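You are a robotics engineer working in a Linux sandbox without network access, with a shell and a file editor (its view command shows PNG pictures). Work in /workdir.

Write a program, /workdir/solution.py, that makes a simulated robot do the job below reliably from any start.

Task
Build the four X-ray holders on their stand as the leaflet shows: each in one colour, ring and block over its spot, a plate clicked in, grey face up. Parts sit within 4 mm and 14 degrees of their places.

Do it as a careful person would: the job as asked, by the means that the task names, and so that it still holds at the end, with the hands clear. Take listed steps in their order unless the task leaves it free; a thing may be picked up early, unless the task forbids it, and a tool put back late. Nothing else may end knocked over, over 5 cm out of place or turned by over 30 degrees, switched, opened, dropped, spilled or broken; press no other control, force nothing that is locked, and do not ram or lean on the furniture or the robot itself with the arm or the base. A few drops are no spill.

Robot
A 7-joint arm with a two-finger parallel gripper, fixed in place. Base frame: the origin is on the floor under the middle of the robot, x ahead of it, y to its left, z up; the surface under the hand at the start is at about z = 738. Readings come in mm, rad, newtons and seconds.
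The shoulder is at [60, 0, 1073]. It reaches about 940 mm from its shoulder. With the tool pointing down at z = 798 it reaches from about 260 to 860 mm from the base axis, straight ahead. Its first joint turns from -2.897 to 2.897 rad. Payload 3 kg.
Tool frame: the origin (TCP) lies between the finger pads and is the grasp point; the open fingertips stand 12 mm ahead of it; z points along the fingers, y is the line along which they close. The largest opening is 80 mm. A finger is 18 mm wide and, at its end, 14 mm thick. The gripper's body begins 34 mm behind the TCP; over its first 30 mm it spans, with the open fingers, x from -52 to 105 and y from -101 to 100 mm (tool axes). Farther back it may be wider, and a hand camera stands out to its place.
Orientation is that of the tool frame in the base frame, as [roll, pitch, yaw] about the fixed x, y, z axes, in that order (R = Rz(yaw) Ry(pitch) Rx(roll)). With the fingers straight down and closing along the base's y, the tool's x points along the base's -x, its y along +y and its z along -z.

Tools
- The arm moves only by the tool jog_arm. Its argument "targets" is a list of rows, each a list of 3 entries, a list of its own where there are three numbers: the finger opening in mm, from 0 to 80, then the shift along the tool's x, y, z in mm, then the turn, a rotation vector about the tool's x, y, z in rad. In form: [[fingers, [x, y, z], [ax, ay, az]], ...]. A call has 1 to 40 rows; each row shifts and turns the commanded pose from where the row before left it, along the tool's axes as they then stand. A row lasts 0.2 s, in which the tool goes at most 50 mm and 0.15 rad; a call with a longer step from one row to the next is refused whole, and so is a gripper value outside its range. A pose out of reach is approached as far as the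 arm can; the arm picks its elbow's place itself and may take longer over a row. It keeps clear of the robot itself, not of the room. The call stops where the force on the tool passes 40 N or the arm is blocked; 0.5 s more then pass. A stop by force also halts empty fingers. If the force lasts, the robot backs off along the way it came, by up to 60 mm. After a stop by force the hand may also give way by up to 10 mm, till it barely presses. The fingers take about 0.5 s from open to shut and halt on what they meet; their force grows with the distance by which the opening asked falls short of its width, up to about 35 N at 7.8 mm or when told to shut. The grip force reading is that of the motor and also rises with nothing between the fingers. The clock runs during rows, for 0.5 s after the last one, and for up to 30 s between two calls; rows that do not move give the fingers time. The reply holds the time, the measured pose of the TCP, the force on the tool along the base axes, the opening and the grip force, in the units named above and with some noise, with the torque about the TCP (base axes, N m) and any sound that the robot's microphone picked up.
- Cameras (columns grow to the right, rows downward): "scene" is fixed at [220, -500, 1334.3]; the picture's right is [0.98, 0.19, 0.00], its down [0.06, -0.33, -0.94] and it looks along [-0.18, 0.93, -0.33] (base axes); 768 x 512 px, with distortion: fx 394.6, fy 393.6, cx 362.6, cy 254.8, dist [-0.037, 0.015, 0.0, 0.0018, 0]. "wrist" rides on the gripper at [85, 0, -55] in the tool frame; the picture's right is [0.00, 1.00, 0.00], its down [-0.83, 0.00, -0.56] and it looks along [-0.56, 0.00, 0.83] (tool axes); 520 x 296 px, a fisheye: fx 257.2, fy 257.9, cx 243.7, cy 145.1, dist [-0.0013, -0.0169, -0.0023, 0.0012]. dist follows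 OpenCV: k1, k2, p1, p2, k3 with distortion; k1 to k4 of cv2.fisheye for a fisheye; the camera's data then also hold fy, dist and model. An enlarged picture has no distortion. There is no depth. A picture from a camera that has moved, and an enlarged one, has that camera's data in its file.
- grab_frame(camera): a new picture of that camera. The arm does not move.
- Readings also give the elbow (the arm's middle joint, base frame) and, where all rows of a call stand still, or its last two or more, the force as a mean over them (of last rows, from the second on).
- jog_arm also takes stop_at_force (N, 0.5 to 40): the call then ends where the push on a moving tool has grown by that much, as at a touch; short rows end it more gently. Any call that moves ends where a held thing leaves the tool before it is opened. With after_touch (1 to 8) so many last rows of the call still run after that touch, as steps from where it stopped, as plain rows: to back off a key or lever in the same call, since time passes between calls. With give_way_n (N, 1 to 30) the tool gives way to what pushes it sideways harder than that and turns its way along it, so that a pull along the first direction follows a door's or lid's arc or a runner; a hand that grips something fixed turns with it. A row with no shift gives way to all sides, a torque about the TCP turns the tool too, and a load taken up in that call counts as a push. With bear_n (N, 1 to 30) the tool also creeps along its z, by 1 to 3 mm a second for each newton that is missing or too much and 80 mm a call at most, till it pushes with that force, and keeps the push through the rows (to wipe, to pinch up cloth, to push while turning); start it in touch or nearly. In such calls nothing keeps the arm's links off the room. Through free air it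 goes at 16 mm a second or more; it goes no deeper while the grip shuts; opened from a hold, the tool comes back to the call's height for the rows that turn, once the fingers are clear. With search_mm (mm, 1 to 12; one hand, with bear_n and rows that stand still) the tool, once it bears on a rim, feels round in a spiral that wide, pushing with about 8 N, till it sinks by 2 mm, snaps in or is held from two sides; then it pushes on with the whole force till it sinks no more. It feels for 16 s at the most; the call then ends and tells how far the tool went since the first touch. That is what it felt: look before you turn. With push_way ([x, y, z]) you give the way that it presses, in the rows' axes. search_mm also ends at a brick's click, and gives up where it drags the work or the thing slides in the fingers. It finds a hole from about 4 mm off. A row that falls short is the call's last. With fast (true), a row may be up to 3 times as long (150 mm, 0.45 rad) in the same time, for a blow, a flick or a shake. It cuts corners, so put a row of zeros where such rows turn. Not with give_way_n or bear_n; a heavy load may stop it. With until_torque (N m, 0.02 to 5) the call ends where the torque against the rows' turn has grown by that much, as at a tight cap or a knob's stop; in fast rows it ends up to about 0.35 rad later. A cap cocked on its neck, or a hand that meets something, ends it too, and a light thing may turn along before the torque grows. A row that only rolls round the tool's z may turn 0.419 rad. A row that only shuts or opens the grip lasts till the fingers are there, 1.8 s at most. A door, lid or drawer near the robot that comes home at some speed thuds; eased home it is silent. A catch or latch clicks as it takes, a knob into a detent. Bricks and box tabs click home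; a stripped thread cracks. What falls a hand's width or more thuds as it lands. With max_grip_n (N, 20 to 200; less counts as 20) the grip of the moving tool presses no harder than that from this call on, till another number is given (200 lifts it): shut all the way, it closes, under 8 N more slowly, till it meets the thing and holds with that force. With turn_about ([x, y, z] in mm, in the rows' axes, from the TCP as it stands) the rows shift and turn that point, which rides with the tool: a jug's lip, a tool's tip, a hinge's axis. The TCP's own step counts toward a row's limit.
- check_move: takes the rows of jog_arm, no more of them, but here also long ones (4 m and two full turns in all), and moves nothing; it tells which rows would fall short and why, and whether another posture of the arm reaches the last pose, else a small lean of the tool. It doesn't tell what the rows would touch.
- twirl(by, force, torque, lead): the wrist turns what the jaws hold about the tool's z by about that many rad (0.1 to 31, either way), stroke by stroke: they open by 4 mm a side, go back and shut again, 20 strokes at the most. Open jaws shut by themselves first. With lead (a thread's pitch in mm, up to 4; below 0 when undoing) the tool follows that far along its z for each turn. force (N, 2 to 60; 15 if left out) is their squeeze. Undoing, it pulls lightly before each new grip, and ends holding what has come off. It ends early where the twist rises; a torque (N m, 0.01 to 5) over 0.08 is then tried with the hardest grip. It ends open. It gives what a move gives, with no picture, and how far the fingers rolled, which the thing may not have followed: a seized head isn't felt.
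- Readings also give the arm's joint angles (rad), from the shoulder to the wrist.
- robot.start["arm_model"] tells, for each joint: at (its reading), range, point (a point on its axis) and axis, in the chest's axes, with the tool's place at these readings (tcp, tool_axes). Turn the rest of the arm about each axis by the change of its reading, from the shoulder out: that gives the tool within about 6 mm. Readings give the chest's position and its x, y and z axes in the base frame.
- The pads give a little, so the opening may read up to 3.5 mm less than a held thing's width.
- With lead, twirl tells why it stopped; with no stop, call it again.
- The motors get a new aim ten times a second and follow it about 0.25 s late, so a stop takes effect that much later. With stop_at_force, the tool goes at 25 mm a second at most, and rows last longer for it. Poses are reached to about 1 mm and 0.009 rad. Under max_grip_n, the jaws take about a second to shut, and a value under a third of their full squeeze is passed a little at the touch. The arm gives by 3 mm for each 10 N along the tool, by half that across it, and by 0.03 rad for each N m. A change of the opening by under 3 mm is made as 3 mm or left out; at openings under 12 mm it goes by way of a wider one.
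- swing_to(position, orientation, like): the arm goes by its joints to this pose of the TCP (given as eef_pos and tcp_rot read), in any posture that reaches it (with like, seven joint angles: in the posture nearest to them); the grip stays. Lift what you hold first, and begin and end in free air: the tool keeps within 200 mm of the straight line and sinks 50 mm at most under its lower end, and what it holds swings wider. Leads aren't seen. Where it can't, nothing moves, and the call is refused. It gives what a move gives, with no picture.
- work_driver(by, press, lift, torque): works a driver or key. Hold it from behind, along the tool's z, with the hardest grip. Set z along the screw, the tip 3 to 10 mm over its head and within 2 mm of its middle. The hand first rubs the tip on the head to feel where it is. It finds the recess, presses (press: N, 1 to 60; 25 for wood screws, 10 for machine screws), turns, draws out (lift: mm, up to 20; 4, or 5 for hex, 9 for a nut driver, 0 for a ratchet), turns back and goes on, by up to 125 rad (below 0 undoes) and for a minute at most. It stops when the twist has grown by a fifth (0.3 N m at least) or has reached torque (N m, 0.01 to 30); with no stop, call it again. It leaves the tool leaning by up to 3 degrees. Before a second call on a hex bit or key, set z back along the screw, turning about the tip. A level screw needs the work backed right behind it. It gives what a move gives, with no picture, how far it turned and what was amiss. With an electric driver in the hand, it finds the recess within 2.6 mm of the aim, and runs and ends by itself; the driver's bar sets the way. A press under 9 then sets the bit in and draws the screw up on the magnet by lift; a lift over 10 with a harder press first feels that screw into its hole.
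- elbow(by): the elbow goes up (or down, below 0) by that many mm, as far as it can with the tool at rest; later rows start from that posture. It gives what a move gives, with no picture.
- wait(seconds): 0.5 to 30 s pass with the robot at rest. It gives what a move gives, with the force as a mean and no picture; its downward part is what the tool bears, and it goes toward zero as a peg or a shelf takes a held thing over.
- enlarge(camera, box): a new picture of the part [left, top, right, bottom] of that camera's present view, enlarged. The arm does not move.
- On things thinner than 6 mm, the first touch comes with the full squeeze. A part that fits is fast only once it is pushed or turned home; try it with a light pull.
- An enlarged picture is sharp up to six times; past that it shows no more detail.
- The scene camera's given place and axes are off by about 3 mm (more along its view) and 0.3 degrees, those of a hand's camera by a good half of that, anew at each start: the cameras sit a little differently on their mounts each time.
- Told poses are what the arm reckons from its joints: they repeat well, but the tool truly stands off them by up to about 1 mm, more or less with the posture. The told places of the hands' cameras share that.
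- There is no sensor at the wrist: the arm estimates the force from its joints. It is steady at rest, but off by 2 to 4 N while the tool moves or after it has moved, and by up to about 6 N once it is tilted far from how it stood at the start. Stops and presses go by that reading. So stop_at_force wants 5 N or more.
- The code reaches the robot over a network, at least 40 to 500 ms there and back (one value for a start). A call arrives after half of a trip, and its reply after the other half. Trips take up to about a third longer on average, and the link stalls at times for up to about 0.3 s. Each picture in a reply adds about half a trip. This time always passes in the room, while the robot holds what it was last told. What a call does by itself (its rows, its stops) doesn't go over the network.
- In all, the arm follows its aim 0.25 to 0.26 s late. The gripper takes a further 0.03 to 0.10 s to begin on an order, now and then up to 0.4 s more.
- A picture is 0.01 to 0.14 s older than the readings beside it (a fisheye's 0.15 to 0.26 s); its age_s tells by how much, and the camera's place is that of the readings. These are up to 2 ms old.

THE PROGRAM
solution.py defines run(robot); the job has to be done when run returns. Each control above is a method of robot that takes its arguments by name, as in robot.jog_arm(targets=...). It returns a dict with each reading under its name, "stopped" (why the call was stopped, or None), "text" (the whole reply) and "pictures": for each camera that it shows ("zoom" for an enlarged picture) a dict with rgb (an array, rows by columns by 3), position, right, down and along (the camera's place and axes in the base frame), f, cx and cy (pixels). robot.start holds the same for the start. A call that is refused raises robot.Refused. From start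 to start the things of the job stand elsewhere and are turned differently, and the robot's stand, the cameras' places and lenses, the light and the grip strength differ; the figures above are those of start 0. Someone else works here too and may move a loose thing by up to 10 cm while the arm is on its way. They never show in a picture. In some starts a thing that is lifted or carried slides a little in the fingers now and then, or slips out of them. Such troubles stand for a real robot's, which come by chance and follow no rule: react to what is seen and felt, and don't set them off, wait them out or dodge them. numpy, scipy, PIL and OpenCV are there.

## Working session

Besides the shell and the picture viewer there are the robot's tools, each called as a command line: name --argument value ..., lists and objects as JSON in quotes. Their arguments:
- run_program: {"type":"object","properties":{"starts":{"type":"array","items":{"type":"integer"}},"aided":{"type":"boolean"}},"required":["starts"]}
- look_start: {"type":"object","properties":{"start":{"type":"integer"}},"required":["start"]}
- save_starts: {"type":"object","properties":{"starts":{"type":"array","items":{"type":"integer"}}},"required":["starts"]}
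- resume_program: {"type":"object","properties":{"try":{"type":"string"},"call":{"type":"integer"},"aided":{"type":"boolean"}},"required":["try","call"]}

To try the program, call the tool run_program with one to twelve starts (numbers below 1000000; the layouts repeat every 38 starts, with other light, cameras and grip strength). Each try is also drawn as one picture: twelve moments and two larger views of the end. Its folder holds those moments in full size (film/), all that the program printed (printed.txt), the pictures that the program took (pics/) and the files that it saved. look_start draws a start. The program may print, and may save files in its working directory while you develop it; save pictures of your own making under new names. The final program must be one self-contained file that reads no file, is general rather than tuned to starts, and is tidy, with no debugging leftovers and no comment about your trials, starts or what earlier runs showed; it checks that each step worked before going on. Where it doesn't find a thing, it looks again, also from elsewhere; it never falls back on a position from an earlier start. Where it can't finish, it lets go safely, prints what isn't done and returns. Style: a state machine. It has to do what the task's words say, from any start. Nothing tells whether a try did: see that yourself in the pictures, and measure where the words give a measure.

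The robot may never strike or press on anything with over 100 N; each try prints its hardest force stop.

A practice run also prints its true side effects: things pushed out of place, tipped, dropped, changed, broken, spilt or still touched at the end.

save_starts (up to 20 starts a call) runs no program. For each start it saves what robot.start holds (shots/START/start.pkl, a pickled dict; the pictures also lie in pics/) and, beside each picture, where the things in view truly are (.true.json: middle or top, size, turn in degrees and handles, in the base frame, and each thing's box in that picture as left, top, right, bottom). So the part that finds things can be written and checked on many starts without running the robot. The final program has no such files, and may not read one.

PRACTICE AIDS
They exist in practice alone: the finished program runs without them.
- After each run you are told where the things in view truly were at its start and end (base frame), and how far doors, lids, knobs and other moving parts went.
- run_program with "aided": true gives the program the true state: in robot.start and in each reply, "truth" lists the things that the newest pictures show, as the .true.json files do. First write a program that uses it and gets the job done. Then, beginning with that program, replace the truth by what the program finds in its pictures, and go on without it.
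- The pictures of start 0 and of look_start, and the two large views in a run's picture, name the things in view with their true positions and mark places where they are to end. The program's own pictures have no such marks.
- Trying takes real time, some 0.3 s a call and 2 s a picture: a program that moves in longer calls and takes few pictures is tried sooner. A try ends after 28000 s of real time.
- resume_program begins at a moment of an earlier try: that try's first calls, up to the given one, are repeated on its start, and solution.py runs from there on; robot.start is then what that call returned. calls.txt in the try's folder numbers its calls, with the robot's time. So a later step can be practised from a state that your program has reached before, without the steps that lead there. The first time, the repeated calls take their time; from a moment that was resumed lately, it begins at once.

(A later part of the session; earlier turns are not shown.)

View /workdir/tmp/a.png

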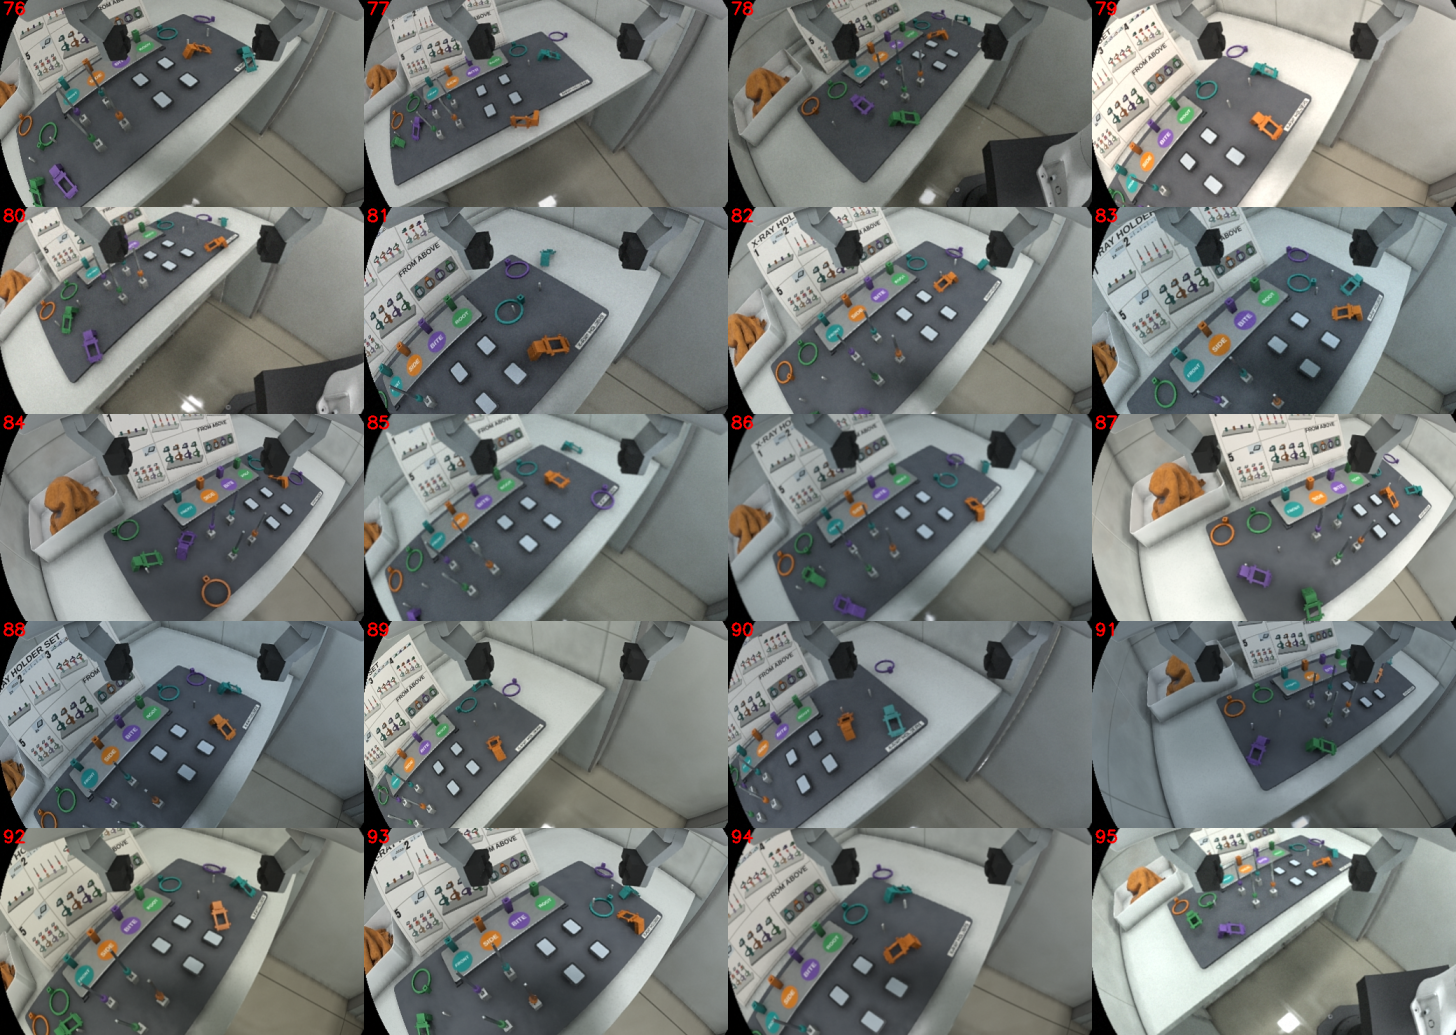

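run_program --starts '[79,91,86,95,88,94,87,78]' --aided true

```text
start 79: the program ran to its end; ended at 1161 s after 721 calls; force stops 0; side effects: none; picture: runs/032_start79/film.png
truly, at the start (base frame, mm): teal collared arm middle [390.0, 490.0, 820.0], turned -32.0 degrees; teal aiming ring middle [669.0, 449.0, 766.0], turned -32.0 degrees; teal holder block middle [722.0, 291.0, 764.0], turned -7.0 degrees; orange collared arm middle [350.0, 427.0, 820.0], turned -32.0 degrees; orange aiming ring middle [239.0, 720.0, 766.0], turned -32.0 degrees; orange holder block middle [559.0, 277.0, 764.0], turned -31.0 degrees; purple collared arm middle [335.0, 525.0, 820.0], turned -32.0 degrees; purple aiming ring middle [838.0, 392.0, 756.0], turned -177.0 degrees; purple holder block middle [252.0, 562.0, 782.0], turned -32.0 degrees; green collared arm middle [295.0, 461.0, 820.0], turned -32.0 degrees; green aiming ring middle [317.0, 671.0, 766.0], turned -32.0 degrees; green holder block middle [139.0, 593.0, 764.0], turned -166.0 degrees; sleeved plate middle [466.0, 442.0, 768.0], turned -32.0 degrees; sleeved plate middle [423.0, 375.0, 768.0], turned -32.0 degrees; sleeved plate middle [529.0, 402.0, 768.0], turned -32.0 degrees; sleeved plate middle [487.0, 335.0, 768.0], turned -32.0 degrees
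truly, at the end (base frame, mm): teal collared arm middle [404.0, 638.0, 834.0], turned -32.0 degrees; teal aiming ring middle [387.0, 613.0, 832.0], turned -32.0 degrees; teal holder block middle [388.0, 615.0, 892.0], turned -32.0 degrees; orange collared arm middle [470.0, 596.0, 834.0], turned -32.0 degrees; orange aiming ring middle [454.0, 571.0, 832.0], turned -32.0 degrees; orange holder block middle [455.0, 573.0, 892.0], turned -32.0 degrees; purple collared arm middle [536.0, 555.0, 834.0], turned -32.0 degrees; purple aiming ring middle [519.0, 529.0, 832.0], turned -32.0 degrees; purple holder block middle [521.0, 531.0, 892.0], turned -32.0 degrees; green collared arm middle [602.0, 513.0, 834.0], turned -32.0 degrees; green aiming ring middle [585.0, 488.0, 832.0], turned -32.0 degrees; green holder block middle [587.0, 490.0, 892.0], turned -32.0 degrees; sleeved plate middle [516.0, 523.0, 908.0], turned -32.0 degrees; sleeved plate middle [383.0, 607.0, 908.0], turned -32.0 degrees; sleeved plate middle [582.0, 482.0, 908.0], turned -32.0 degrees; sleeved plate middle [450.0, 565.0, 908.0], turned -32.0 degrees
All four holders are built.

start 91: the program ran to its end; ended at 1071 s after 745 calls; force stops 0; side effects: none; picture: runs/032_start91/film.png
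truly, at the start (base frame, mm): teal collared arm middle [589.0, 341.0, 820.0], turned -58.0 degrees; teal aiming ring middle [824.0, 184.0, 766.0], turned -58.0 degrees; teal holder block middle [858.0, 5.0, 754.0], turned -108.0 degrees; orange collared arm middle [526.0, 301.0, 820.0], turned -58.0 degrees; orange aiming ring middle [553.0, 614.0, 766.0], turned -58.0 degrees; orange holder block middle [708.0, 131.0, 764.0], turned -131.0 degrees; purple collared arm middle [555.0, 396.0, 820.0], turned -58.0 degrees; purple aiming ring middle [821.0, 85.0, 766.0], turned 28.0 degrees; purple holder block middle [415.0, 528.0, 764.0], turned -114.0 degrees; green collared arm middle [491.0, 356.0, 820.0], turned -58.0 degrees; green aiming ring middle [602.0, 536.0, 766.0], turned -58.0 degrees; green holder block middle [422.0, 380.0, 764.0], turned -4.0 degrees; sleeved plate middle [637.0, 265.0, 768.0], turned -58.0 degrees; sleeved plate middle [570.0, 222.0, 768.0], turned -58.0 degrees; sleeved plate middle [677.0, 202.0, 768.0], turned -58.0 degrees; sleeved plate middle [609.0, 159.0, 768.0], turned -58.0 degrees
truly, at the end (base frame, mm): teal collared arm middle [666.0, 468.0, 834.0], turned -58.0 degrees; teal aiming ring middle [640.0, 452.0, 832.0], turned -58.0 degrees; teal holder block middle [642.0, 454.0, 892.0], turned -58.0 degrees; orange collared arm middle [707.0, 403.0, 834.0], turned -58.0 degrees; orange aiming ring middle [681.0, 386.0, 832.0], turned -58.0 degrees; orange holder block middle [683.0, 388.0, 892.0], turned -58.0 degrees; purple collared arm middle [749.0, 336.0, 834.0], turned -58.0 degrees; purple aiming ring middle [723.0, 320.0, 832.0], turned -58.0 degrees; purple holder block middle [725.0, 322.0, 892.0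], turned -58.0 degrees; green collared arm middle [790.0, 270.0, 834.0], turned -58.0 degrees; green aiming ring middle [764.0, 254.0, 832.0], turned -58.0 degrees; green holder block middle [766.0, 256.0, 892.0], turned -58.0 degrees; sleeved plate middle [717.0, 317.0, 908.0], turned -58.0 degrees; sleeved plate middle [634.0, 449.0, 908.0], turned -58.0 degrees; sleeved plate middle [758.0, 251.0, 908.0], turned -58.0 degrees; sleeved plate middle [675.0, 383.0, 908.0], turned -58.0 degrees
GRASP, the green holder's ring: it has moved
GRASP, the orange holder's plate: the arm stopped on its way
LAY_DOWN, the orange holder's plate: it does not lie in the fingers as it should
All four holders are built.

start 86: the program ran to its end; ended at 1290 s after 882 calls; force stops 0; side effects: none; picture: runs/032_start86/film.png
truly, at the start (base frame, mm): teal collared arm middle [500.0, 501.0, 805.0], turned -45.0 degrees; teal aiming ring middle [693.0, 315.0, 752.0], turned -10.0 degrees; teal holder block middle [779.0, 162.0, 739.0], turned 71.0 degrees; orange collared arm middle [447.0, 448.0, 805.0], turned -45.0 degrees; orange aiming ring middle [404.0, 758.0, 752.0], turned -45.0 degrees; orange holder block middle [583.0, 242.0, 743.0], turned 108.0 degrees; purple collared arm middle [454.0, 547.0, 805.0], turned -45.0 degrees; purple aiming ring middle [798.0, 273.0, 752.0], turned 55.0 degrees; purple holder block middle [322.0, 543.0, 749.0], turned 165.0 degrees; green collared arm middle [401.0, 494.0, 805.0], turned -45.0 degrees; green aiming ring middle [467.0, 706.0, 752.0], turned 137.0 degrees; green holder block middle [380.0, 648.0, 749.0], turned 161.0 degrees; sleeved plate middle [564.0, 437.0, 753.0], turned -45.0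 degrees; sleeved plate middle [507.0, 380.0, 753.0], turned -45.0 degrees; sleeved plate middle [617.0, 384.0, 753.0], turned -45.0 degrees; sleeved plate middle [560.0, 327.0, 753.0], turned -45.0 degrees
truly, at the end (base frame, mm): teal aiming ring middle [524.0, 621.0, 817.0], turned -45.0 degrees; teal holder block middle [526.0, 623.0, 877.0], turned -45.0 degrees; orange collared arm middle [601.0, 587.0, 819.0], turned -45.0 degrees; orange aiming ring middle [580.0, 565.0, 817.0], turned -45.0 degrees; orange holder block middle [581.0, 567.0, 878.0], turned -45.0 degrees; purple collared arm middle [656.0, 532.0, 819.0], turned -45.0 degrees; purple aiming ring middle [635.0, 510.0, 817.0], turned -45.0 degrees; purple holder block middle [636.0, 513.0, 877.0], turned -45.0 degrees; green collared arm middle [712.0, 477.0, 819.0], turned -45.0 degrees; green aiming ring middle [690.0, 455.0, 817.0], turned -45.0 degrees; green holder block middle [692.0, 457.0, 878.0], turned -45.0 degrees; sleeved plate middle [629.0, 506.0, 893.0], turned -45.0 degrees; sleeved plate middle [519.0, 616.0, 893.0], turned -45.0 degrees; sleeved plate middle [685.0, 450.0, 893.0], turned -45.0 degrees; sleeved plate middle [574.0, 561.0, 893.0], turned -45.0 degrees; holder stand middle [610.0, 540.0, 768.0], turned -45.0 degrees
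CARRY, the purple holder's ring: the arm stopped on its way
GRASP, the purple holder's ring: the arm stopped on its way
LAY_DOWN, the teal holder's block: the arm stopped on its way
LAY_DOWN, the green holder's block: the arm stopped on its way
All four holders are built.

start 95: the program ran to its end; ended at 1063 s after 745 calls; force stops 0; side effects: none; picture: runs/032_start95/film.png
truly, at the start (base frame, mm): teal collared arm middle [472.0, 498.0, 816.0], turned -47.0 degrees; teal aiming ring middle [719.0, 360.0, 762.0], turned 12.0 degrees; teal holder block middle [684.0, 215.0, 759.0], turned 100.0 degrees; orange collared arm middle [417.0, 447.0, 816.0], turned -47.0 degrees; orange aiming ring middle [385.0, 759.0, 762.0], turned -47.0 degrees; orange holder block middle [588.0, 272.0, 759.0], turned -177.0 degrees; purple collared arm middle [428.0, 545.0, 816.0], turned -47.0 degrees; purple aiming ring middle [783.0, 270.0, 762.0], turned 163.0 degrees; purple holder block middle [281.0, 553.0, 759.0], turned 16.0 degrees; green collared arm middle [373.0, 494.0, 816.0], turned -47.0 degrees; green aiming ring middle [402.0, 657.0, 762.0], turned 124.0 degrees; green holder block middle [303.0, 661.0, 777.0], turned -47.0 degrees; sleeved plate middle [533.0, 432.0, 764.0], turned -47.0 degrees; sleeved plate middle [475.0, 377.0, 764.0], turned -47.0 degrees; sleeved plate middle [585.0, 377.0, 764.0], turned -47.0 degrees; sleeved plate middle [526.0, 323.0, 764.0], turned -47.0 degrees
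truly, at the end (base frame, mm): teal aiming ring middle [501.0, 617.0, 828.0], turned -47.0 degrees; teal holder block middle [502.0, 619.0, 888.0], turned -47.0 degrees; orange collared arm middle [576.0, 580.0, 830.0], turned -47.0 degrees; orange aiming ring middle [554.0, 559.0, 828.0], turned -47.0 degrees; orange holder block middle [556.0, 561.0, 888.0], turned -47.0 degrees; purple collared arm middle [630.0, 523.0, 830.0], turned -47.0 degrees; purple aiming ring middle [608.0, 502.0, 828.0], turned -47.0 degrees; purple holder block middle [610.0, 504.0, 888.0], turned -47.0 degrees; green collared arm middle [683.0, 466.0, 830.0], turned -47.0 degrees; green aiming ring middle [660.0, 446.0, 828.0], turned -47.0 degrees; green holder block middle [662.0, 447.0, 888.0], turned -47.0 degrees; sleeved plate middle [603.0, 497.0, 904.0], turned -47.0 degrees; sleeved plate middle [495.0, 612.0, 904.0], turned -47.0 degrees; sleeved plate middle [655.0, 441.0, 904.0], turned -47.0 degrees; sleeved plate middle [549.0, 555.0, 904.0], turned -47.0 degrees; holder stand middle [583.0, 533.0, 778.0], turned -47.0 degrees
All four holders are built.

start 88: the program ran to its end; ended at 1180 s after 786 calls; force stops 0; side effects: none; picture: runs/032_start88/film.png
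truly, at the start (base frame, mm): teal collared arm middle [374.0, 465.0, 816.0], turned -35.0 degrees; teal aiming ring middle [651.0, 410.0, 763.0], turned -35.0 degrees; teal holder block middle [658.0, 224.0, 760.0], turned 8.0 degrees; orange collared arm middle [331.0, 403.0, 816.0], turned -35.0 degrees; orange aiming ring middle [235.0, 702.0, 763.0], turned -35.0 degrees; orange holder block middle [521.0, 261.0, 760.0], turned -44.0 degrees; purple collared arm middle [321.0, 502.0, 816.0], turned -35.0 degrees; purple aiming ring middle [718.0, 325.0, 763.0], turned -69.0 degrees; purple holder block middle [214.0, 573.0, 760.0], turned -37.0 degrees; green collared arm middle [278.0, 441.0, 816.0], turned -35.0 degrees; green aiming ring middle [311.0, 649.0, 763.0], turned -35.0 degrees; green holder block middle [204.0, 472.0, 760.0], turned -103.0 degrees; sleeved plate middle [448.0, 413.0, 764.0], turned -35.0 degrees; sleeved plate middle [402.0, 348.0, 764.0], turned -35.0 degrees; sleeved plate middle [509.0, 370.0, 764.0], turned -35.0 degrees; sleeved plate middle [463.0, 304.0, 764.0], turned -35.0 degrees
truly, at the end (base frame, mm): teal collared arm middle [395.0, 612.0, 830.0], turned -35.0 degrees; teal aiming ring middle [378.0, 587.0, 828.0], turned -35.0 degrees; teal holder block middle [379.0, 589.0, 889.0], turned -35.0 degrees; orange collared arm middle [459.0, 567.0, 830.0], turned -35.0 degrees; orange aiming ring middle [442.0, 542.0, 828.0], turned -35.0 degrees; orange holder block middle [443.0, 544.0, 889.0], turned -35.0 degrees; purple collared arm middle [523.0, 522.0, 830.0], turned -35.0 degrees; purple aiming ring middle [505.0, 497.0, 828.0], turned -35.0 degrees; purple holder block middle [507.0, 499.0, 889.0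], turned -35.0 degrees; green collared arm middle [587.0, 477.0, 830.0], turned -35.0 degrees; green aiming ring middle [569.0, 453.0, 828.0], turned -35.0 degrees; green holder block middle [570.0, 455.0, 889.0], turned -35.0 degrees; sleeved plate middle [501.0, 492.0, 904.0], turned -35.0 degrees; sleeved plate middle [374.0, 581.0, 904.0], turned -35.0 degrees; sleeved plate middle [564.0, 447.0, 904.0], turned -35.0 degrees; sleeved plate middle [437.0, 536.0, 904.0], turned -35.0 degrees
GRASP, the orange holder's block: the arm stopped on its way
LAY_DOWN, the purple holder's block: the arm stopped on its way
All four holders are built.

start 94: the program ran to its end; ended at 1152 s after 807 calls; force stops 0; side effects: none; picture: runs/032_start94/film.png
truly, at the start (base frame, mm): teal collared arm middle [320.0, 577.0, 815.0], turned -31.0 degrees; teal aiming ring middle [600.0, 542.0, 761.0], turned -31.0 degrees; teal holder block middle [658.0, 438.0, 759.0], turned 41.0 degrees; orange collared arm middle [281.0, 512.0, 815.0], turned -31.0 degrees; orange aiming ring middle [164.0, 803.0, 761.0], turned -31.0 degrees; orange holder block middle [500.0, 417.0, 759.0], turned -152.0 degrees; purple collared arm middle [264.0, 610.0, 815.0], turned -31.0 degrees; purple aiming ring middle [763.0, 496.0, 756.0], turned -61.0 degrees; purple holder block middle [201.0, 650.0, 759.0], turned 64.0 degrees; green collared arm middle [226.0, 546.0, 815.0], turned -31.0 degrees; green aiming ring middle [243.0, 756.0, 761.0], turned -31.0 degrees; green holder block middle [45.0, 591.0, 759.0], turned -88.0 degrees; sleeved plate middle [397.0, 530.0, 763.0], turned -31.0 degrees; sleeved plate middle [356.0, 462.0, 763.0], turned -31.0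 degrees; sleeved plate middle [461.0, 492.0, 763.0], turned -31.0 degrees; sleeved plate middle [420.0, 423.0, 763.0], turned -31.0 degrees
truly, at the end (base frame, mm): teal collared arm middle [330.0, 725.0, 829.0], turned -31.0 degrees; teal aiming ring middle [315.0, 699.0, 827.0], turned -31.0 degrees; teal holder block middle [316.0, 700.0, 887.0], turned -31.0 degrees; orange collared arm middle [397.0, 685.0, 829.0], turned -31.0 degrees; orange aiming ring middle [382.0, 658.0, 827.0], turned -31.0 degrees; orange holder block middle [383.0, 660.0, 887.0], turned -31.0 degrees; purple collared arm middle [465.0, 644.0, 829.0], turned -31.0 degrees; purple aiming ring middle [449.0, 618.0, 827.0], turned -31.0 degrees; purple holder block middle [450.0, 620.0, 887.0], turned -31.0 degrees; green collared arm middle [531.0, 604.0, 829.0], turned -31.0 degrees; green aiming ring middle [515.0, 578.0, 827.0], turned -31.0 degrees; green holder block middle [517.0, 580.0, 887.0], turned -31.0 degrees; sleeved plate middle [446.0, 612.0, 903.0], turned -31.0 degrees; sleeved plate middle [311.0, 692.0, 903.0], turned -31.0 degrees; sleeved plate middle [512.0, 572.0, 903.0], turned -31.0 degrees; sleeved plate middle [378.0, 652.0, 903.0], turned -31.0 degrees
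CARRY, the orange holder's ring: the arm stopped on its way
LAY_DOWN, the orange holder's ring: swing_to was refused: it found no way there; nothing moved
All four holders are built.

start 87: the program ran to its end; ended at 1040 s after 718 calls; force stops 0; side effects: none; picture: runs/032_start87/film.png
truly, at the start (base frame, mm): teal collared arm middle [529.0, 268.0, 807.0], turned -59.0 degrees; teal aiming ring middle [756.0, 83.0, 754.0], turned 74.0 degrees; teal holder block middle [664.0, -58.0, 751.0], turned 173.0 degrees; orange collared arm middle [465.0, 229.0, 807.0], turned -59.0 degrees; orange aiming ring middle [510.0, 550.0, 754.0], turned -97.0 degrees; orange holder block middle [626.0, 72.0, 751.0], turned -54.0 degrees; purple collared arm middle [495.0, 324.0, 807.0], turned -59.0 degrees; purple aiming ring middle [863.0, -49.0, 744.0], turned 145.0 degrees; purple holder block middle [402.0, 462.0, 751.0], turned -11.0 degrees; green collared arm middle [431.0, 285.0, 807.0], turned -59.0 degrees; green aiming ring middle [545.0, 463.0, 754.0], turned -59.0 degrees; green holder block middle [339.0, 341.0, 747.0], turned -74.0 degrees; sleeved plate middle [575.0, 191.0, 755.0], turned -59.0 degrees; sleeved plate middle [507.0, 150.0, 755.0], turned -59.0 degrees; sleeved plate middle [614.0, 127.0, 755.0], turned -59.0 degrees; sleeved plate middle [546.0, 86.0, 755.0], turned -59.0 degrees
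truly, at the end (base frame, mm): teal collared arm middle [607.0, 394.0, 821.0], turned -59.0 degrees; teal aiming ring middle [581.0, 378.0, 820.0], turned -59.0 degrees; teal holder block middle [583.0, 380.0, 880.0], turned -59.0 degrees; orange collared arm middle [648.0, 327.0, 821.0], turned -59.0 degrees; orange aiming ring middle [622.0, 311.0, 820.0], turned -59.0 degrees; orange holder block middle [624.0, 313.0, 880.0], turned -59.0 degrees; purple collared arm middle [688.0, 260.0, 821.0], turned -59.0 degrees; purple aiming ring middle [662.0, 244.0, 820.0], turned -59.0 degrees; purple holder block middle [665.0, 245.0, 880.0], turned -59.0 degrees; green collared arm middle [729.0, 194.0, 821.0], turned -59.0 degrees; green aiming ring middle [702.0, 178.0, 820.0], turned -59.0 degrees; green holder block middle [704.0, 179.0, 880.0], turned -59.0 degrees; sleeved plate middle [657.0, 240.0, 895.0], turned -59.0 degrees; sleeved plate middle [575.0, 375.0, 895.0], turned -59.0 degrees; sleeved plate middle [696.0, 174.0, 895.0], turned -59.0 degrees; sleeved plate middle [616.0, 308.0, 895.0], turned -59.0 degrees
GRASP, the green holder's ring: it has moved
All four holders are built.

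start 78: the program ran to its end; ended at 1139 s after 793 calls; force stops 0; side effects: none; picture: runs/032_start78/film.png
truly, at the start (base frame, mm): teal collared arm middle [370.0, 449.0, 821.0], turned -37.0 degrees; teal aiming ring middle [645.0, 386.0, 768.0], turned -37.0 degrees; teal holder block middle [695.0, 208.0, 765.0], turned 177.0 degrees; orange collared arm middle [325.0, 389.0, 821.0], turned -37.0 degrees; orange aiming ring middle [250.0, 704.0, 768.0], turned 147.0 degrees; orange holder block middle [556.0, 326.0, 765.0], turned 168.0 degrees; purple collared arm middle [318.0, 488.0, 821.0], turned -37.0 degrees; purple aiming ring middle [736.0, 306.0, 768.0], turned -125.0 degrees; purple holder block middle [238.0, 531.0, 783.0], turned -37.0 degrees; green collared arm middle [273.0, 428.0, 821.0], turned -37.0 degrees; green aiming ring middle [312.0, 635.0, 768.0], turned -37.0 degrees; green holder block middle [211.0, 427.0, 765.0], turned 11.0 degrees; sleeved plate middle [442.0, 395.0, 769.0], turned -37.0 degrees; sleeved plate middle [394.0, 331.0, 769.0], turned -37.0 degrees; sleeved plate middle [502.0, 350.0, 769.0], turned -37.0 degrees; sleeved plate middle [455.0, 286.0, 769.0], turned -37.0 degrees
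truly, at the end (base frame, mm): teal aiming ring middle [377.0, 571.0, 834.0], turned -37.0 degrees; teal holder block middle [378.0, 573.0, 894.0], turned -37.0 degrees; orange collared arm middle [457.0, 549.0, 835.0], turned -37.0 degrees; orange aiming ring middle [439.0, 524.0, 834.0], turned -37.0 degrees; orange holder block middle [440.0, 526.0, 894.0], turned -37.0 degrees; purple collared arm middle [520.0, 502.0, 835.0], turned -37.0 degrees; purple aiming ring middle [502.0, 477.0, 834.0], turned -37.0 degrees; purple holder block middle [504.0, 479.0, 894.0], turned -36.0 degrees; green collared arm middle [582.0, 455.0, 835.0], turned -37.0 degrees; green aiming ring middle [564.0, 430.0, 834.0], turned -37.0 degrees; green holder block middle [566.0, 432.0, 894.0], turned -37.0 degrees; sleeved plate middle [498.0, 471.0, 909.0], turned -36.0 degrees; sleeved plate middle [372.0, 566.0, 909.0], turned -37.0 degrees; sleeved plate middle [560.0, 425.0, 909.0], turned -37.0 degrees; sleeved plate middle [435.0, 519.0, 909.0], turned -37.0 degrees; holder stand middle [472.0, 503.0, 784.0], turned -37.0 degrees
GRASP, the teal holder's block: the fingers met something
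GRASP, the teal holder's block: the fingers met something
GRASP, the teal holder's block: the fingers met something
LAY_DOWN, the orange holder's block: the arm stopped on its way
All four holders are built.
```

```bash
cd /workdir && ls && wc -l src/*.py && cat build.py && cat src/00_head.py src/10_geom.py src/20_model.py
```

```text
build.py
chain.py
dbgfind.py
dev.py
dev2.py
drops.py
ed.py
endcheck.py
evfind.py
evsurvey.py
mc.py
mk.sh
mont.py
pics
py
runs
seefind.py
shots
show.py
showlog.py
solution.py
src
src_v15
src_v23
src_v28
st.sh
start0
tmp
truth.py
    17 src/00_head.py
   178 src/10_geom.py
   235 src/20_model.py
   154 src/30_vision.py
   316 src/32_fit.py
   179 src/40_arm.py
   247 src/50_plan.py
   394 src/60_job.py
   117 src/90_dev.py
    18 src/e1.py
    40 src/e2.py
    12 src/e3.py
    36 src/e4.py
    19 src/e4h.py
     4 src/e5.py
    22 src/xkin.py
    67 src/xlib.py
  2055 total
"""build.py [final] [stop=EXPR] [resume=RUN:CALL] [v=N] [script=FILE]"""
import sys,glob,pickle
a=dict((x.split('=',1)+[''])[:2] for x in sys.argv[1:])
s=''.join(open(f).read().rstrip('\n')+('\n\n' if f.endswith('00_head.py') else '\n\n\n') for f in sorted(glob.glob('/workdir/src/[0-7][0-9]_*.py'))).rstrip()+'\n'
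if 'final' not in a:
    s+=open('/workdir/src/90_dev.py').read()
    if 'stop' in a: s+="OPT['stop']=lambda j,name: %s\n"%a['stop']
    if 'chaos' in a: s+="OPT['chaos']=dict(%s); OPT['seed']=%s\n"%(a['chaos'],a.get('seed',0))
    if 'v' in a: s+="OPT['verbose']=%s\n"%a['v']
    if 'resume' in a:
        run,n=a['resume'].split(':'); S=pickle.load(open(glob.glob(f'/workdir/runs/{run}*/log.pkl')[0],'rb'))['snaps']
        n,name,snap=[x for x in S if x[0]==int(n)][0]; print('resume',n,name)
        s+="OPT['resume']=%r; OPT['call']=%d\n"%((name,snap),n)
    if 'script' in a: s+=open(a['script']).read()+"\nOPT['script']=globals().get('script')\n"
open('/workdir/solution.py','w').write(s); compile(s,'s','exec'); print(s.count('\n'),'lines')
"""Builds the four X-ray holders on their stand: arms, then rings, then blocks, then plates.

The hand camera finds each part by fitting its outline. Once the stand is found, all poses are in
the mat's frame: origin on the mat under the middle of the socket row, x along that row to the
right, y away from the robot, z up. Lengths are in mm.
"""

import enum
import functools
import itertools
from collections import namedtuple

import cv2
import numpy as np
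from scipy.spatial import ConvexHull, cKDTree
from scipy.spatial.transform import Rotation

# ---------------------------------------------------------------- geometry

X, Y, Z = np.eye(3)
rad = np.radians
norm = np.linalg.norm


def unit(v):
    return v / (norm(v, axis=-1, keepdims=True) + 1e-12)


def shift(x=0.0, y=0.0, z=0.0):
    """Poses are 4 x 4 matrices, in mm."""
    T = np.eye(4)
    T[:3, 3] = x, y, z
    return T


def turn(vector):
    T = np.eye(4)
    T[:3, :3] = cv2.Rodrigues(np.array(vector, float))[0]
    return T


def inv(T):
    return np.linalg.inv(T)


def place(T, points):
    return np.asarray(points, float) @ T[:3, :3].T + T[:3, 3]


def rotvec(T):
    return Rotation.from_matrix(T[:3, :3]).as_rotvec()


def nudge(step):
    """The pose of a shift (first three numbers) and a turn (last three)."""
    return shift(*step[:3]) @ turn(step[3:6])


def twist(T):
    return np.r_[T[:3, 3], rotvec(T)]


def about(point, T):
    """The motion T, taken about a point."""
    return shift(*point) @ T @ shift(*-np.asarray(point, float))


def apart(A, B, point=(0, 0, 0)):
    """How far two poses differ: mm at a point of the body, and degrees."""
    return norm(place(A, point) - place(B, point)), np.degrees(norm(rotvec(inv(A) @ B)))


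def angle(a, b):
    """Degrees between unit vectors."""
    return np.degrees(np.arccos(np.clip(np.sum(a * b, -1), -1, 1)))


def between(A, B, s):
    return A @ nudge(twist(inv(A) @ B) * s)


def tip_onto(a, b):
    """The shortest turn that takes direction a to direction b."""
    axis = np.cross(a, b)
    if norm(axis) < 1e-9:
        axis = np.cross(a, X if abs(a[0]) < 0.9 else Y) * 1e-10
    return turn(axis / norm(axis) * np.arctan2(norm(axis), np.dot(a, b)))


def box(x0, x1, y0, y1, z0, z1):
    return np.array([(x, y, z) for x in (x0, x1) for y in (y0, y1) for z in (z0, z1)], float)


def lathe(profile, sides=24, at=(0, 0)):
    """The corners of a body turned about z; the profile lists (radius, z)."""
    a = (np.arange(sides) + 0.5) * 2 * np.pi / sides
    return np.vstack([np.c_[at[0] + r * np.cos(a), at[1] + r * np.sin(a), z + 0 * a] for r, z in profile])


def slab(half_x, half_y, corner, z0, z1):
    """The corners of a flat box with rounded corners."""
    points = lathe([(corner, z0), (corner, z1)], 20)
    return points + np.sign(points) * [half_x - corner, half_y - corner, 0]


def hoop(inner, outer, height, centre_y, sides=36):
    points = lathe([(inner, 0), (outer, 0), (inner, height), (outer, height)], sides, (0, centre_y))
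    points = points.reshape(4, sides, 3)
    return [np.vstack([points[:, k - 1], points[:, k]]) for k in range(sides)]


def skin(pieces, step):
    """Points on the faces of convex pieces, about a step apart."""
    points = list(pieces)
    for piece in pieces:
        for a, b, c in piece[ConvexHull(piece).simplices]:
            s, t = np.meshgrid(*(np.linspace(0, 1, int(1.5 * norm(e - a) / step) + 2) for e in (b, c)))
            inside = s + t <= 1
            points.append(a + np.outer(s[inside], b - a) + np.outer(t[inside], c - a))
    points = np.vstack(points)
    return points[np.unique((points / step).round(), axis=0, return_index=True)[1]]


def sphere(count):
    """Directions spread evenly all round."""
    z = (np.arange(count) + 0.5) / count * 2 - 1
    a = np.arange(count) * np.pi * (3 - 5 ** 0.5)
    return np.c_[np.sqrt(1 - z * z) * np.cos(a), np.sqrt(1 - z * z) * np.sin(a), z]


class Shape:
    """A rigid body made of convex pieces, with points sampled along its edges."""

    def __init__(self, pieces, step=1.5, per_edge=1):
        self.pieces = pieces
        self.corners = np.vstack(pieces)
        self.middle = (self.corners.min(0) + self.corners.max(0)) / 2
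        self.radius = norm(self.corners - self.middle, axis=1).max()
        planes, ends, shares, faces, first = [], [], [], [], 0
        for piece in pieces:
            hull = ConvexHull(piece)
            planes.append(np.unique(hull.equations.round(5), axis=0))
            for i, neighbours in enumerate(hull.neighbors):
                for k, j in enumerate(neighbours):
                    normals = hull.equations[[i, j], :3]
                    if j < i or normals[0] @ normals[1] > 0.9999:
                        continue
                    a, b = np.delete(hull.simplices[i], k)
                    count = max(per_edge, round(norm(piece[a] - piece[b]) / step))
                    ends += [(first + a, first + b)] * count
                    shares += list((np.arange(count) + 0.5) / count)
                    faces += [normals] * count
            first += len(piece)
        self.planes = np.vstack(planes)
        self.starts = np.cumsum([0] + [len(p) for p in planes[:-1]])
        self.ends, self.shares, self.faces = np.array(ends), np.array(shares)[:, None], np.array(faces)
        a, b = self.corners[self.ends.T]
        self.points, self.tangents = a + (b - a) * self.shares, unit(b - a)

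    def hit(self, eye, points):
        """Where the rays from the eye first meet the body: 1 is at the points, inf is nowhere."""
        slope = (points - eye) @ self.planes[:, :3].T + 1e-12
        at = -(self.planes[:, :3] @ eye + self.planes[:, 3]) / slope
        enter = np.maximum.reduceat(np.where(slope < 0, at, 0), self.starts, axis=1)
        leave = np.minimum.reduceat(np.where(slope > 0, at, np.inf), self.starts, axis=1)
        return np.where(enter < leave, enter, np.inf).min(1)

    def distance(self, points):
        """A lower bound of the points' distances from the body; below 0 inside it."""
        over = points @ self.planes[:, :3].T + self.planes[:, 3]
        return np.maximum.reduceat(over, self.starts, axis=1).min(1)

    def outline(self, eye, margin=0.6):
        """The points of the outline as seen from the eye, and their outward directions."""
        sight = unit(self.points - eye)
        facing = np.einsum("nkj,nj->nk", self.faces, sight)
        on = facing[:, 0] * facing[:, 1] < 0
        points, out = self.points[on], unit(np.cross(self.tangents[on], sight[on]))
        out *= np.sign(np.einsum("nkj,nj->n", self.faces[on], out))[:, None]
        free = np.isinf(self.hit(eye, points + 0.03 * out))
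        points, out = points[free], out[free]
        free = np.isinf(self.hit(eye, points + margin * out))
        return points[free], out[free]


def hidden(bodies, eye, points):
    """Which points the bodies, each a shape and its pose, hide from the eye."""
    behind, sight = np.zeros(len(points), bool), unit(points - eye)
    for shape, pose in bodies:
        near = norm(np.cross(sight, place(pose, shape.middle) - eye), axis=1) < shape.radius
        if near.any():
            behind[near] |= shape.hit(place(inv(pose), eye), place(inv(pose), points[near])) < 1
    return behind


# ---------------------------------------------------------------- the hand, the mat and the parts

def prism(profile, half_width):
    """The corners of a body drawn along y; the profile lists (x, z)."""
    return np.array([(x, y, z) for x, z in profile for y in (-half_width, half_width)], float)


PAD_MIDDLE = 5.0
PAD_SPOTS = [(0, 6.5, 0), (0, 3, 2), (0, 9, 6), (0, 10.5, 14), (-7, 10, 18), (7, 10, 18), (-8, 11, 24), (8, 11, 24)]
FINGER = Shape([box(-9, 9, 0, 14.5, -6, 12),
                np.vstack([box(-9.5, 9.5, 8, 15, -7, -6), box(-11, 11, 12, 26, -34, -22)])], step=5)
PALM = Shape([prism([(-19, -34), (19, -34), (-22, -42), (22, -42), (-32, -115), (32, -115)], 103),
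              box(-52, -28, -17, 17, -82, -46),
              prism([(78, -65), (97, -51), (111, -72), (92, -85)], 14),
              prism([(28, -90), (32, -101), (83, -66), (88, -77)], 6),
              box(-45, 45, -90, 45, -165, -108),
              lathe([(55, -270), (55, -160)], 8)], step=20)

BENCH_Z, STAND_Z, SOCKET_Z, ARM_TOP_Z = -10.0, 14.0, 49.7, 139.0
COLLAR = 47.4 * Z
SOCKETS_X = (-117.0, -39.0, 39.0, 117.0)
SPOT_Y, SPOT_RADIUS = -41.0, 25.0
SOCKET = box(-7.9, 7.9, -7.9, 7.9, STAND_Z, SOCKET_Z)
SPOT = lathe([(SPOT_RADIUS, STAND_Z - 0.05), (SPOT_RADIUS, STAND_Z)], 48, (0, SPOT_Y))
STATIONS = [Shape([SOCKET + x * X, SPOT + x * X], step=2.5) for x in SOCKETS_X]
ARM_CUPS = [np.array([x, y, 0.0]) for y in (-208, -133) for x in (-115, -50)]
PLATE_RESTS = [np.array([x, y, 0.0]) for y in (-213, -133) for x in (40, 115)]
PEGS = [np.array([x, -118, 0.0]) for x in (-285, -205, 205, 285)]
FIXTURES = Shape([box(-8, 8, -8, 8, 0, 22.5) + at for at in ARM_CUPS]
                 + [box(-10, 10, -15, 15, 0, 8.8) + at for at in PLATE_RESTS]
                 + [box(-2, 2, -2, 2, 0, 28) + at for at in PEGS], step=20)
LEAFLET_ZONE = np.vstack([box(-205, 250, 62, 64, -10, -9), box(-205, 250, 208, 240, 262, 263)])
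TUB_ZONE = box(-590, -238, 56, 200, -10, 95)
FIXED_POINTS = np.vstack([skin(FIXTURES.pieces, 3), skin([LEAFLET_ZONE, TUB_ZONE], 12)])
WALL_X = 570.0


def ground(points, margin=0.0):
    """The height of the bench, mat or stand under the points."""
    x, y = np.abs(points[..., 0]) - margin, points[..., 1]
    on_mat = (x < 337.5) & (np.abs(y + 113.5) - margin < 158.5)
    on_stand = (x < 155) & (np.abs(y + 28.5) - margin < 46)
    return np.where(on_stand, STAND_Z, np.where(on_mat, 0.0, BENCH_Z))


Grip = namedtuple("Grip", "point closing width cost leans", defaults=[None])
Grasp = namedtuple("Grasp", "tool width cost final")
Fallen = namedtuple("Fallen", "tilt looks twins")


class Kind:
    """One kind of part.

    pieces, weight_at, folds: its convex pieces, its centre of gravity and its symmetry about z.
    looks: the shapes seen in pictures, each with its colour (None for the holder's own).
    fallen: beyond how many degrees of tilt it has other looks, those looks, and the poses that then look alike.
    stores: the fixed places that are made to hold it.
    seat, play: its place over the socket's foot, and how loosely it sits there.
    slack: how far a guess of its pose may be off, along and about its axes.
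    lead, release, funnel: how high over the seat it enters and is let go, and how far off it may enter.
    grips: where the pads can hold it. Those to mount it by list the least, best and most degrees
        by which the hand may lean toward the robot.
    push: the tool's pose and opening for pressing it home with the fingertips.
    bottoms, back: it is easiest to take with these directions down (the best first) and away from the robot.
    """

    def __init__(self, name, pieces, looks, seat, play, fallen=Fallen(180, [], []), stores=(),
                 slack=(6, 6, 6, 0.3, 0.3, 0.3), weight_at=(0, 0, 0), folds=1, lead=0, release=0, funnel=1.5,
                 grips=(), push=None, bottoms=(-Z,), back=Y):
        self.name, self.looks, self.fallen, self.stores = name, looks, fallen, [shift(*at) for at in stores]
        self.seat, self.play, self.slack, self.weight_at = shift(*seat), play, slack, weight_at
        self.lead, self.release, self.funnel = lead, release, funnel
        self.grips, self.push, self.bottoms, self.back = grips, push, bottoms, back
        self.solid = Shape(pieces, step=6)
        self.fine, self.coarse = skin(pieces, 1.4), skin(pieces, 3)
        self.symmetries = [turn(Z * 2 * np.pi * k / folds) for k in range(folds)]
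        self.downs, self.landings, self.margins, self.rests = find_rests(self.solid.corners - weight_at)

    def has_fallen(self, pose):
        return angle(pose[:3, 2], Z) > self.fallen.tilt

    def grasps(self):
        """The tool poses, in the part's axes, at which the pads hold it and nothing else touches it."""
        grasps = []
        for grip, side, (x, z, cost) in itertools.product(self.grips, (1, -1), PAD_SPOTS):
            axes, top = shift(*grip.point), Y if grip.closing[2] else Z
            axes[:3, :3] = np.c_[side * np.cross(grip.closing, top), -side * grip.closing, -top]
            for lean in range(-180, 180, 6 if grip.leans else 12):
                tool = axes @ turn(-Y * rad(lean)) @ shift(-x, 0, -z)
                points = place(inv(tool), self.coarse)
                if all(finger_room(points, grip.width + gap) > 0.7 for gap in (2, 14)) and PALM.distance(points).min() > 4:
                    final = bool(grip.leans) and side == 1 and grip.leans[0] <= lean <= grip.leans[2]
                    off = 0.3 * abs(lean - grip.leans[1]) if final else 0
                    grasps.append(Grasp(tool, grip.width, grip.cost + cost + off, final))
        return grasps


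def find_rests(corners):
    """How a body settles: directions that may point down, where each ends, by what margin in degrees, and the usual ends."""
    hull = ConvexHull(corners)
    corners, planes = corners[hull.vertices], np.unique(hull.equations.round(5), axis=0)
    feet = -planes[:, :3] * planes[:, 3:]
    faces = unit(feet[(feet @ planes[:, :3].T + planes[:, 3]).max(1) < 1e-3])
    rolled = downs = np.vstack([sphere(1500), faces])
    for _ in range(500):
        foot = corners[(rolled @ corners.T).argmax(1)]
        rolled = unit(rolled - 0.001 * foot)
    ends = (rolled @ faces.T).argmax(1)
    margins = np.degrees(np.arccos(np.where(faces[ends] @ faces[ends].T < 0.7, downs @ downs.T, -1).max(1)))
    usual, counts = np.unique(ends[:1500], return_counts=True)
    return downs, faces[ends], margins, list(faces[usual[counts > 50]])


def finger_room(points, opening):
    """The distance of points (in tool axes) from the fingers."""
    return FINGER.distance(np.c_[points[:, 0], np.abs(points[:, 1]) - opening / 2, points[:, 2]]).min(initial=99)


def socket_kind():
    return Kind("socket", [SOCKET, SPOT], [(Shape([SOCKET, SPOT]), None)], seat=(0, 0, 0),
                play=(1.5, 1.5, 0.2, 0.001, 0.001, 0.005), weight_at=(0, 0, 20))


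def fingertips_at(point, lean=0):
    """The tool's pose with its fingertips on a point, or their near edge if it leans toward the robot."""
    return shift(*point) @ turn(Z * np.pi / 2) @ turn(Y * rad(180 - lean)) @ shift(-9 if lean else 0, 0, -12)


def arm_kind():
    collar = lathe([(4.3, 40.9), (5.7, 41.5), (6.35, 43), (6.35, 51.8), (5.7, 53.3), (4.3, 53.9)])
    shaft = np.vstack([box(-1.9, 1.9, -1.9, 1.9, 0, 123), box(-1, 1, -1, 1, 124, 125)])
    looks = [(Shape([collar], step=0.7, per_edge=2), None), (Shape([shaft], step=2.5, per_edge=6), "metal")]
    grips = [Grip((0, 0, z), X, 4, (109 - z) / 4, (-20, 18, 96)) for z in (109, 94, 80, 68)]
    grips.append(Grip((0, 0, 47.5), X, 13, 5))
    return Kind("arm", [collar, shaft], looks, seat=(0, 0, STAND_Z), play=(0.5, 0.5, 0.3, 0.012, 0.012, 0.002),
                fallen=Fallen(20, [looks[0], (looks[1][0], "lit metal")], [about(COLLAR, turn(Y * np.pi))]),
                stores=ARM_CUPS + [(x, 0, STAND_Z) for x in SOCKETS_X],
                slack=(3, 3, 3, 0.12, 0.12, 0.002), weight_at=(0, 0, 60), folds=4, lead=SOCKET_Z - STAND_Z,
                funnel=3, grips=grips, push=(fingertips_at((4, 0, 125)), 0), bottoms=[Y], back=-Z)


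def ring_kind():
    pieces = hoop(26.15, 31.05, 6, -36) + [box(-5.9, 5.9, -6, 6, 0, 18)]
    grips = [Grip((0, 1.5, 13.5), X, 12, 0, (-12, 15, 36)), Grip((0, 3.5, 9), X, 12, 4), Grip((0, 0, 13.5), Y, 12, 2)]
    for a in rad(np.arange(-240, 61, 30)):
        way = np.array([np.cos(a), np.sin(a), 0])
        grips.append(Grip(27.8 * way + [0, -36, 3], way, 6.5, 1))
    looks = [(Shape(pieces, step=2), None)]
    return Kind("ring", pieces, looks, seat=(0, 0, 67), play=(1, 1, 1, 0.05, 0.05, 0.1),
                fallen=Fallen(90, looks, [about((0, -36, 3), turn(Y * np.pi))]),
                weight_at=(0, -25, 4.7), lead=ARM_TOP_Z - 67, release=27, grips=grips,
                push=(fingertips_at((0, 1, 18), 42), 6))


def block_kind():
    low, top = 30.35, 33.0
    pieces = [box(-10.95, 10.95, -5.9, 5.9, 0, top), box(-10.95, 10.95, -12.5, -5, low, top),
              box(-15, 15, -22.9, -11.5, low, top), box(-15, 15, -60.5, -49.1, low, top)]
    for s in (-1, 1):
        pieces.append(box(10 * s, 15 * s, -50, -22, low, top))
        pieces.append(np.array([(x, -36 + s * y, top + z) for x in (-9.05, 9.05)
                                for y, z in ((24.5, 0), (24.5, 4.8), (23.2, 4.8), (21.9, 2.8), (21.9, 0))]))
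        for y in (-51.5, -20.5):
            pieces.append(box(14 * s, 19.45 * s, y - 2.4, y + 2.4, low, top))
            pieces.append(box(17.1 * s, 19.45 * s, y - 2.4, y + 2.4, top, top + 3))
    grips = [Grip((0, 1, 21), X, 22, 0, (-30, 6, 24)), Grip((0, 0, 7), X, 22, 2), Grip((0, -36, 31.7), X, 30, 6)]
    for s in (-1, 1):
        grips += [Grip((5 * s, 0, 7), Y, 12, 2), Grip((5 * s, 0, 16), Y, 12, 2),
                  Grip((5 * s, 0, top / 2), Z, top, 2), Grip((12.5 * s, -36, 31.7), Z, top - low, 8)]
    return Kind("block", pieces, [(Shape(pieces), None)], seat=(0, 0, 116.8), play=(1, 1, 0.3, 0.03, 0.03, 0.05),
                weight_at=(0, -10.5, 21), lead=ARM_TOP_Z - 116.8, grips=grips, push=(fingertips_at((0, 0, top)), 0),
                bottoms=[unit(np.array([0, -0.49, -0.87])), Y])


def plate_kind():
    sleeve = slab(16.5, 21.5, 5, -1.5, 1.5)
    looks = [(Shape([slab(12.1, 17.1, 3.2, 1.5, 1.55)], step=0.7), "light")]
    grips = [Grip((0, 0, 0), X, 33, 0, (-6, 0, 24)), Grip((0, -12, 0), X, 33, 2), Grip((0, 12, 0), X, 33, 2),
             Grip((0, 0, 0), Y, 43, 3)]
    return Kind("plate", [sleeve], looks, seat=(0, -36, 151.4), play=(2, 2, 2, 0.1, 0.1, 0.1),
                fallen=Fallen(90, [(Shape([sleeve], step=0.7), "dark")], []),
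                stores=[rest + 10.4 * Z for rest in PLATE_RESTS], slack=(6, 6, 6, 0.1, 0.1, 0.3), folds=2, lead=5,
                funnel=0.7, grips=grips, push=(fingertips_at((0, 0, 1.5)), 0))


STATION = socket_kind()
ARM, RING, BLOCK, PLATE = STEPS = arm_kind(), ring_kind(), block_kind(), plate_kind()


class Part:
    """A part of the set, the part that it is mounted on, and what is known of it now."""

    def __init__(self, kind, colour, base=None, pose=None):
        self.kind, self.colour, self.base, self.pose = kind, colour, base, pose
        self.done = base is None
        self.latched = kind is not PLATE
        self.tries = self.misses = self.presses = 0
        self.shoved_from = []

    def __str__(self):
        return f"the {self.colour} holder's {self.kind.name}"

    def looks(self, pose):
        looks = self.kind.fallen.looks if self.kind.has_fallen(pose) else self.kind.looks
        return [(shape, own or self.colour) for shape, own in looks]

    def seat(self):
        return self.base.pose @ inv(self.base.kind.seat) @ self.kind.seat

    def middle(self):
        return place(self.pose, self.kind.solid.middle)

    def is_stored(self, pose):
        """Whether a pose is in or just over a place that is made to hold it."""
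        offsets = [(pose - store)[:3, 3] for store in self.kind.stores + ([self.seat()] if self.base.done else [])]
        return pose[2, 2] > 0.99 and any(norm(off[:2]) < 4 and -4 < off[2] < self.kind.lead for off in offsets)

    def is_in_line(self):
        """Whether it stands in or straight over its seat, turned the right way."""
        off, degrees = inv(self.seat()) @ self.pose, min(apart(self.seat(), self.pose @ s)[1] for s in self.kind.symmetries)
        return norm(off[:2, 3]) < 2.2 and off[2, 3] < self.kind.lead and degrees < 9

    def is_home(self):
        return self.is_in_line() and abs(self.pose[2, 3] - self.seat()[2, 3]) < (1.4 if self.kind is PLATE else 2.2)


def holder(colour, pose):
    """The socket at that pose and the four parts that are built up on it."""
    socket = Part(STATION, colour, pose=pose)
    arm = Part(ARM, colour, socket)
    block = Part(BLOCK, colour, arm)
    return [socket, arm, Part(RING, colour, arm), block, Part(PLATE, colour, block)]
```

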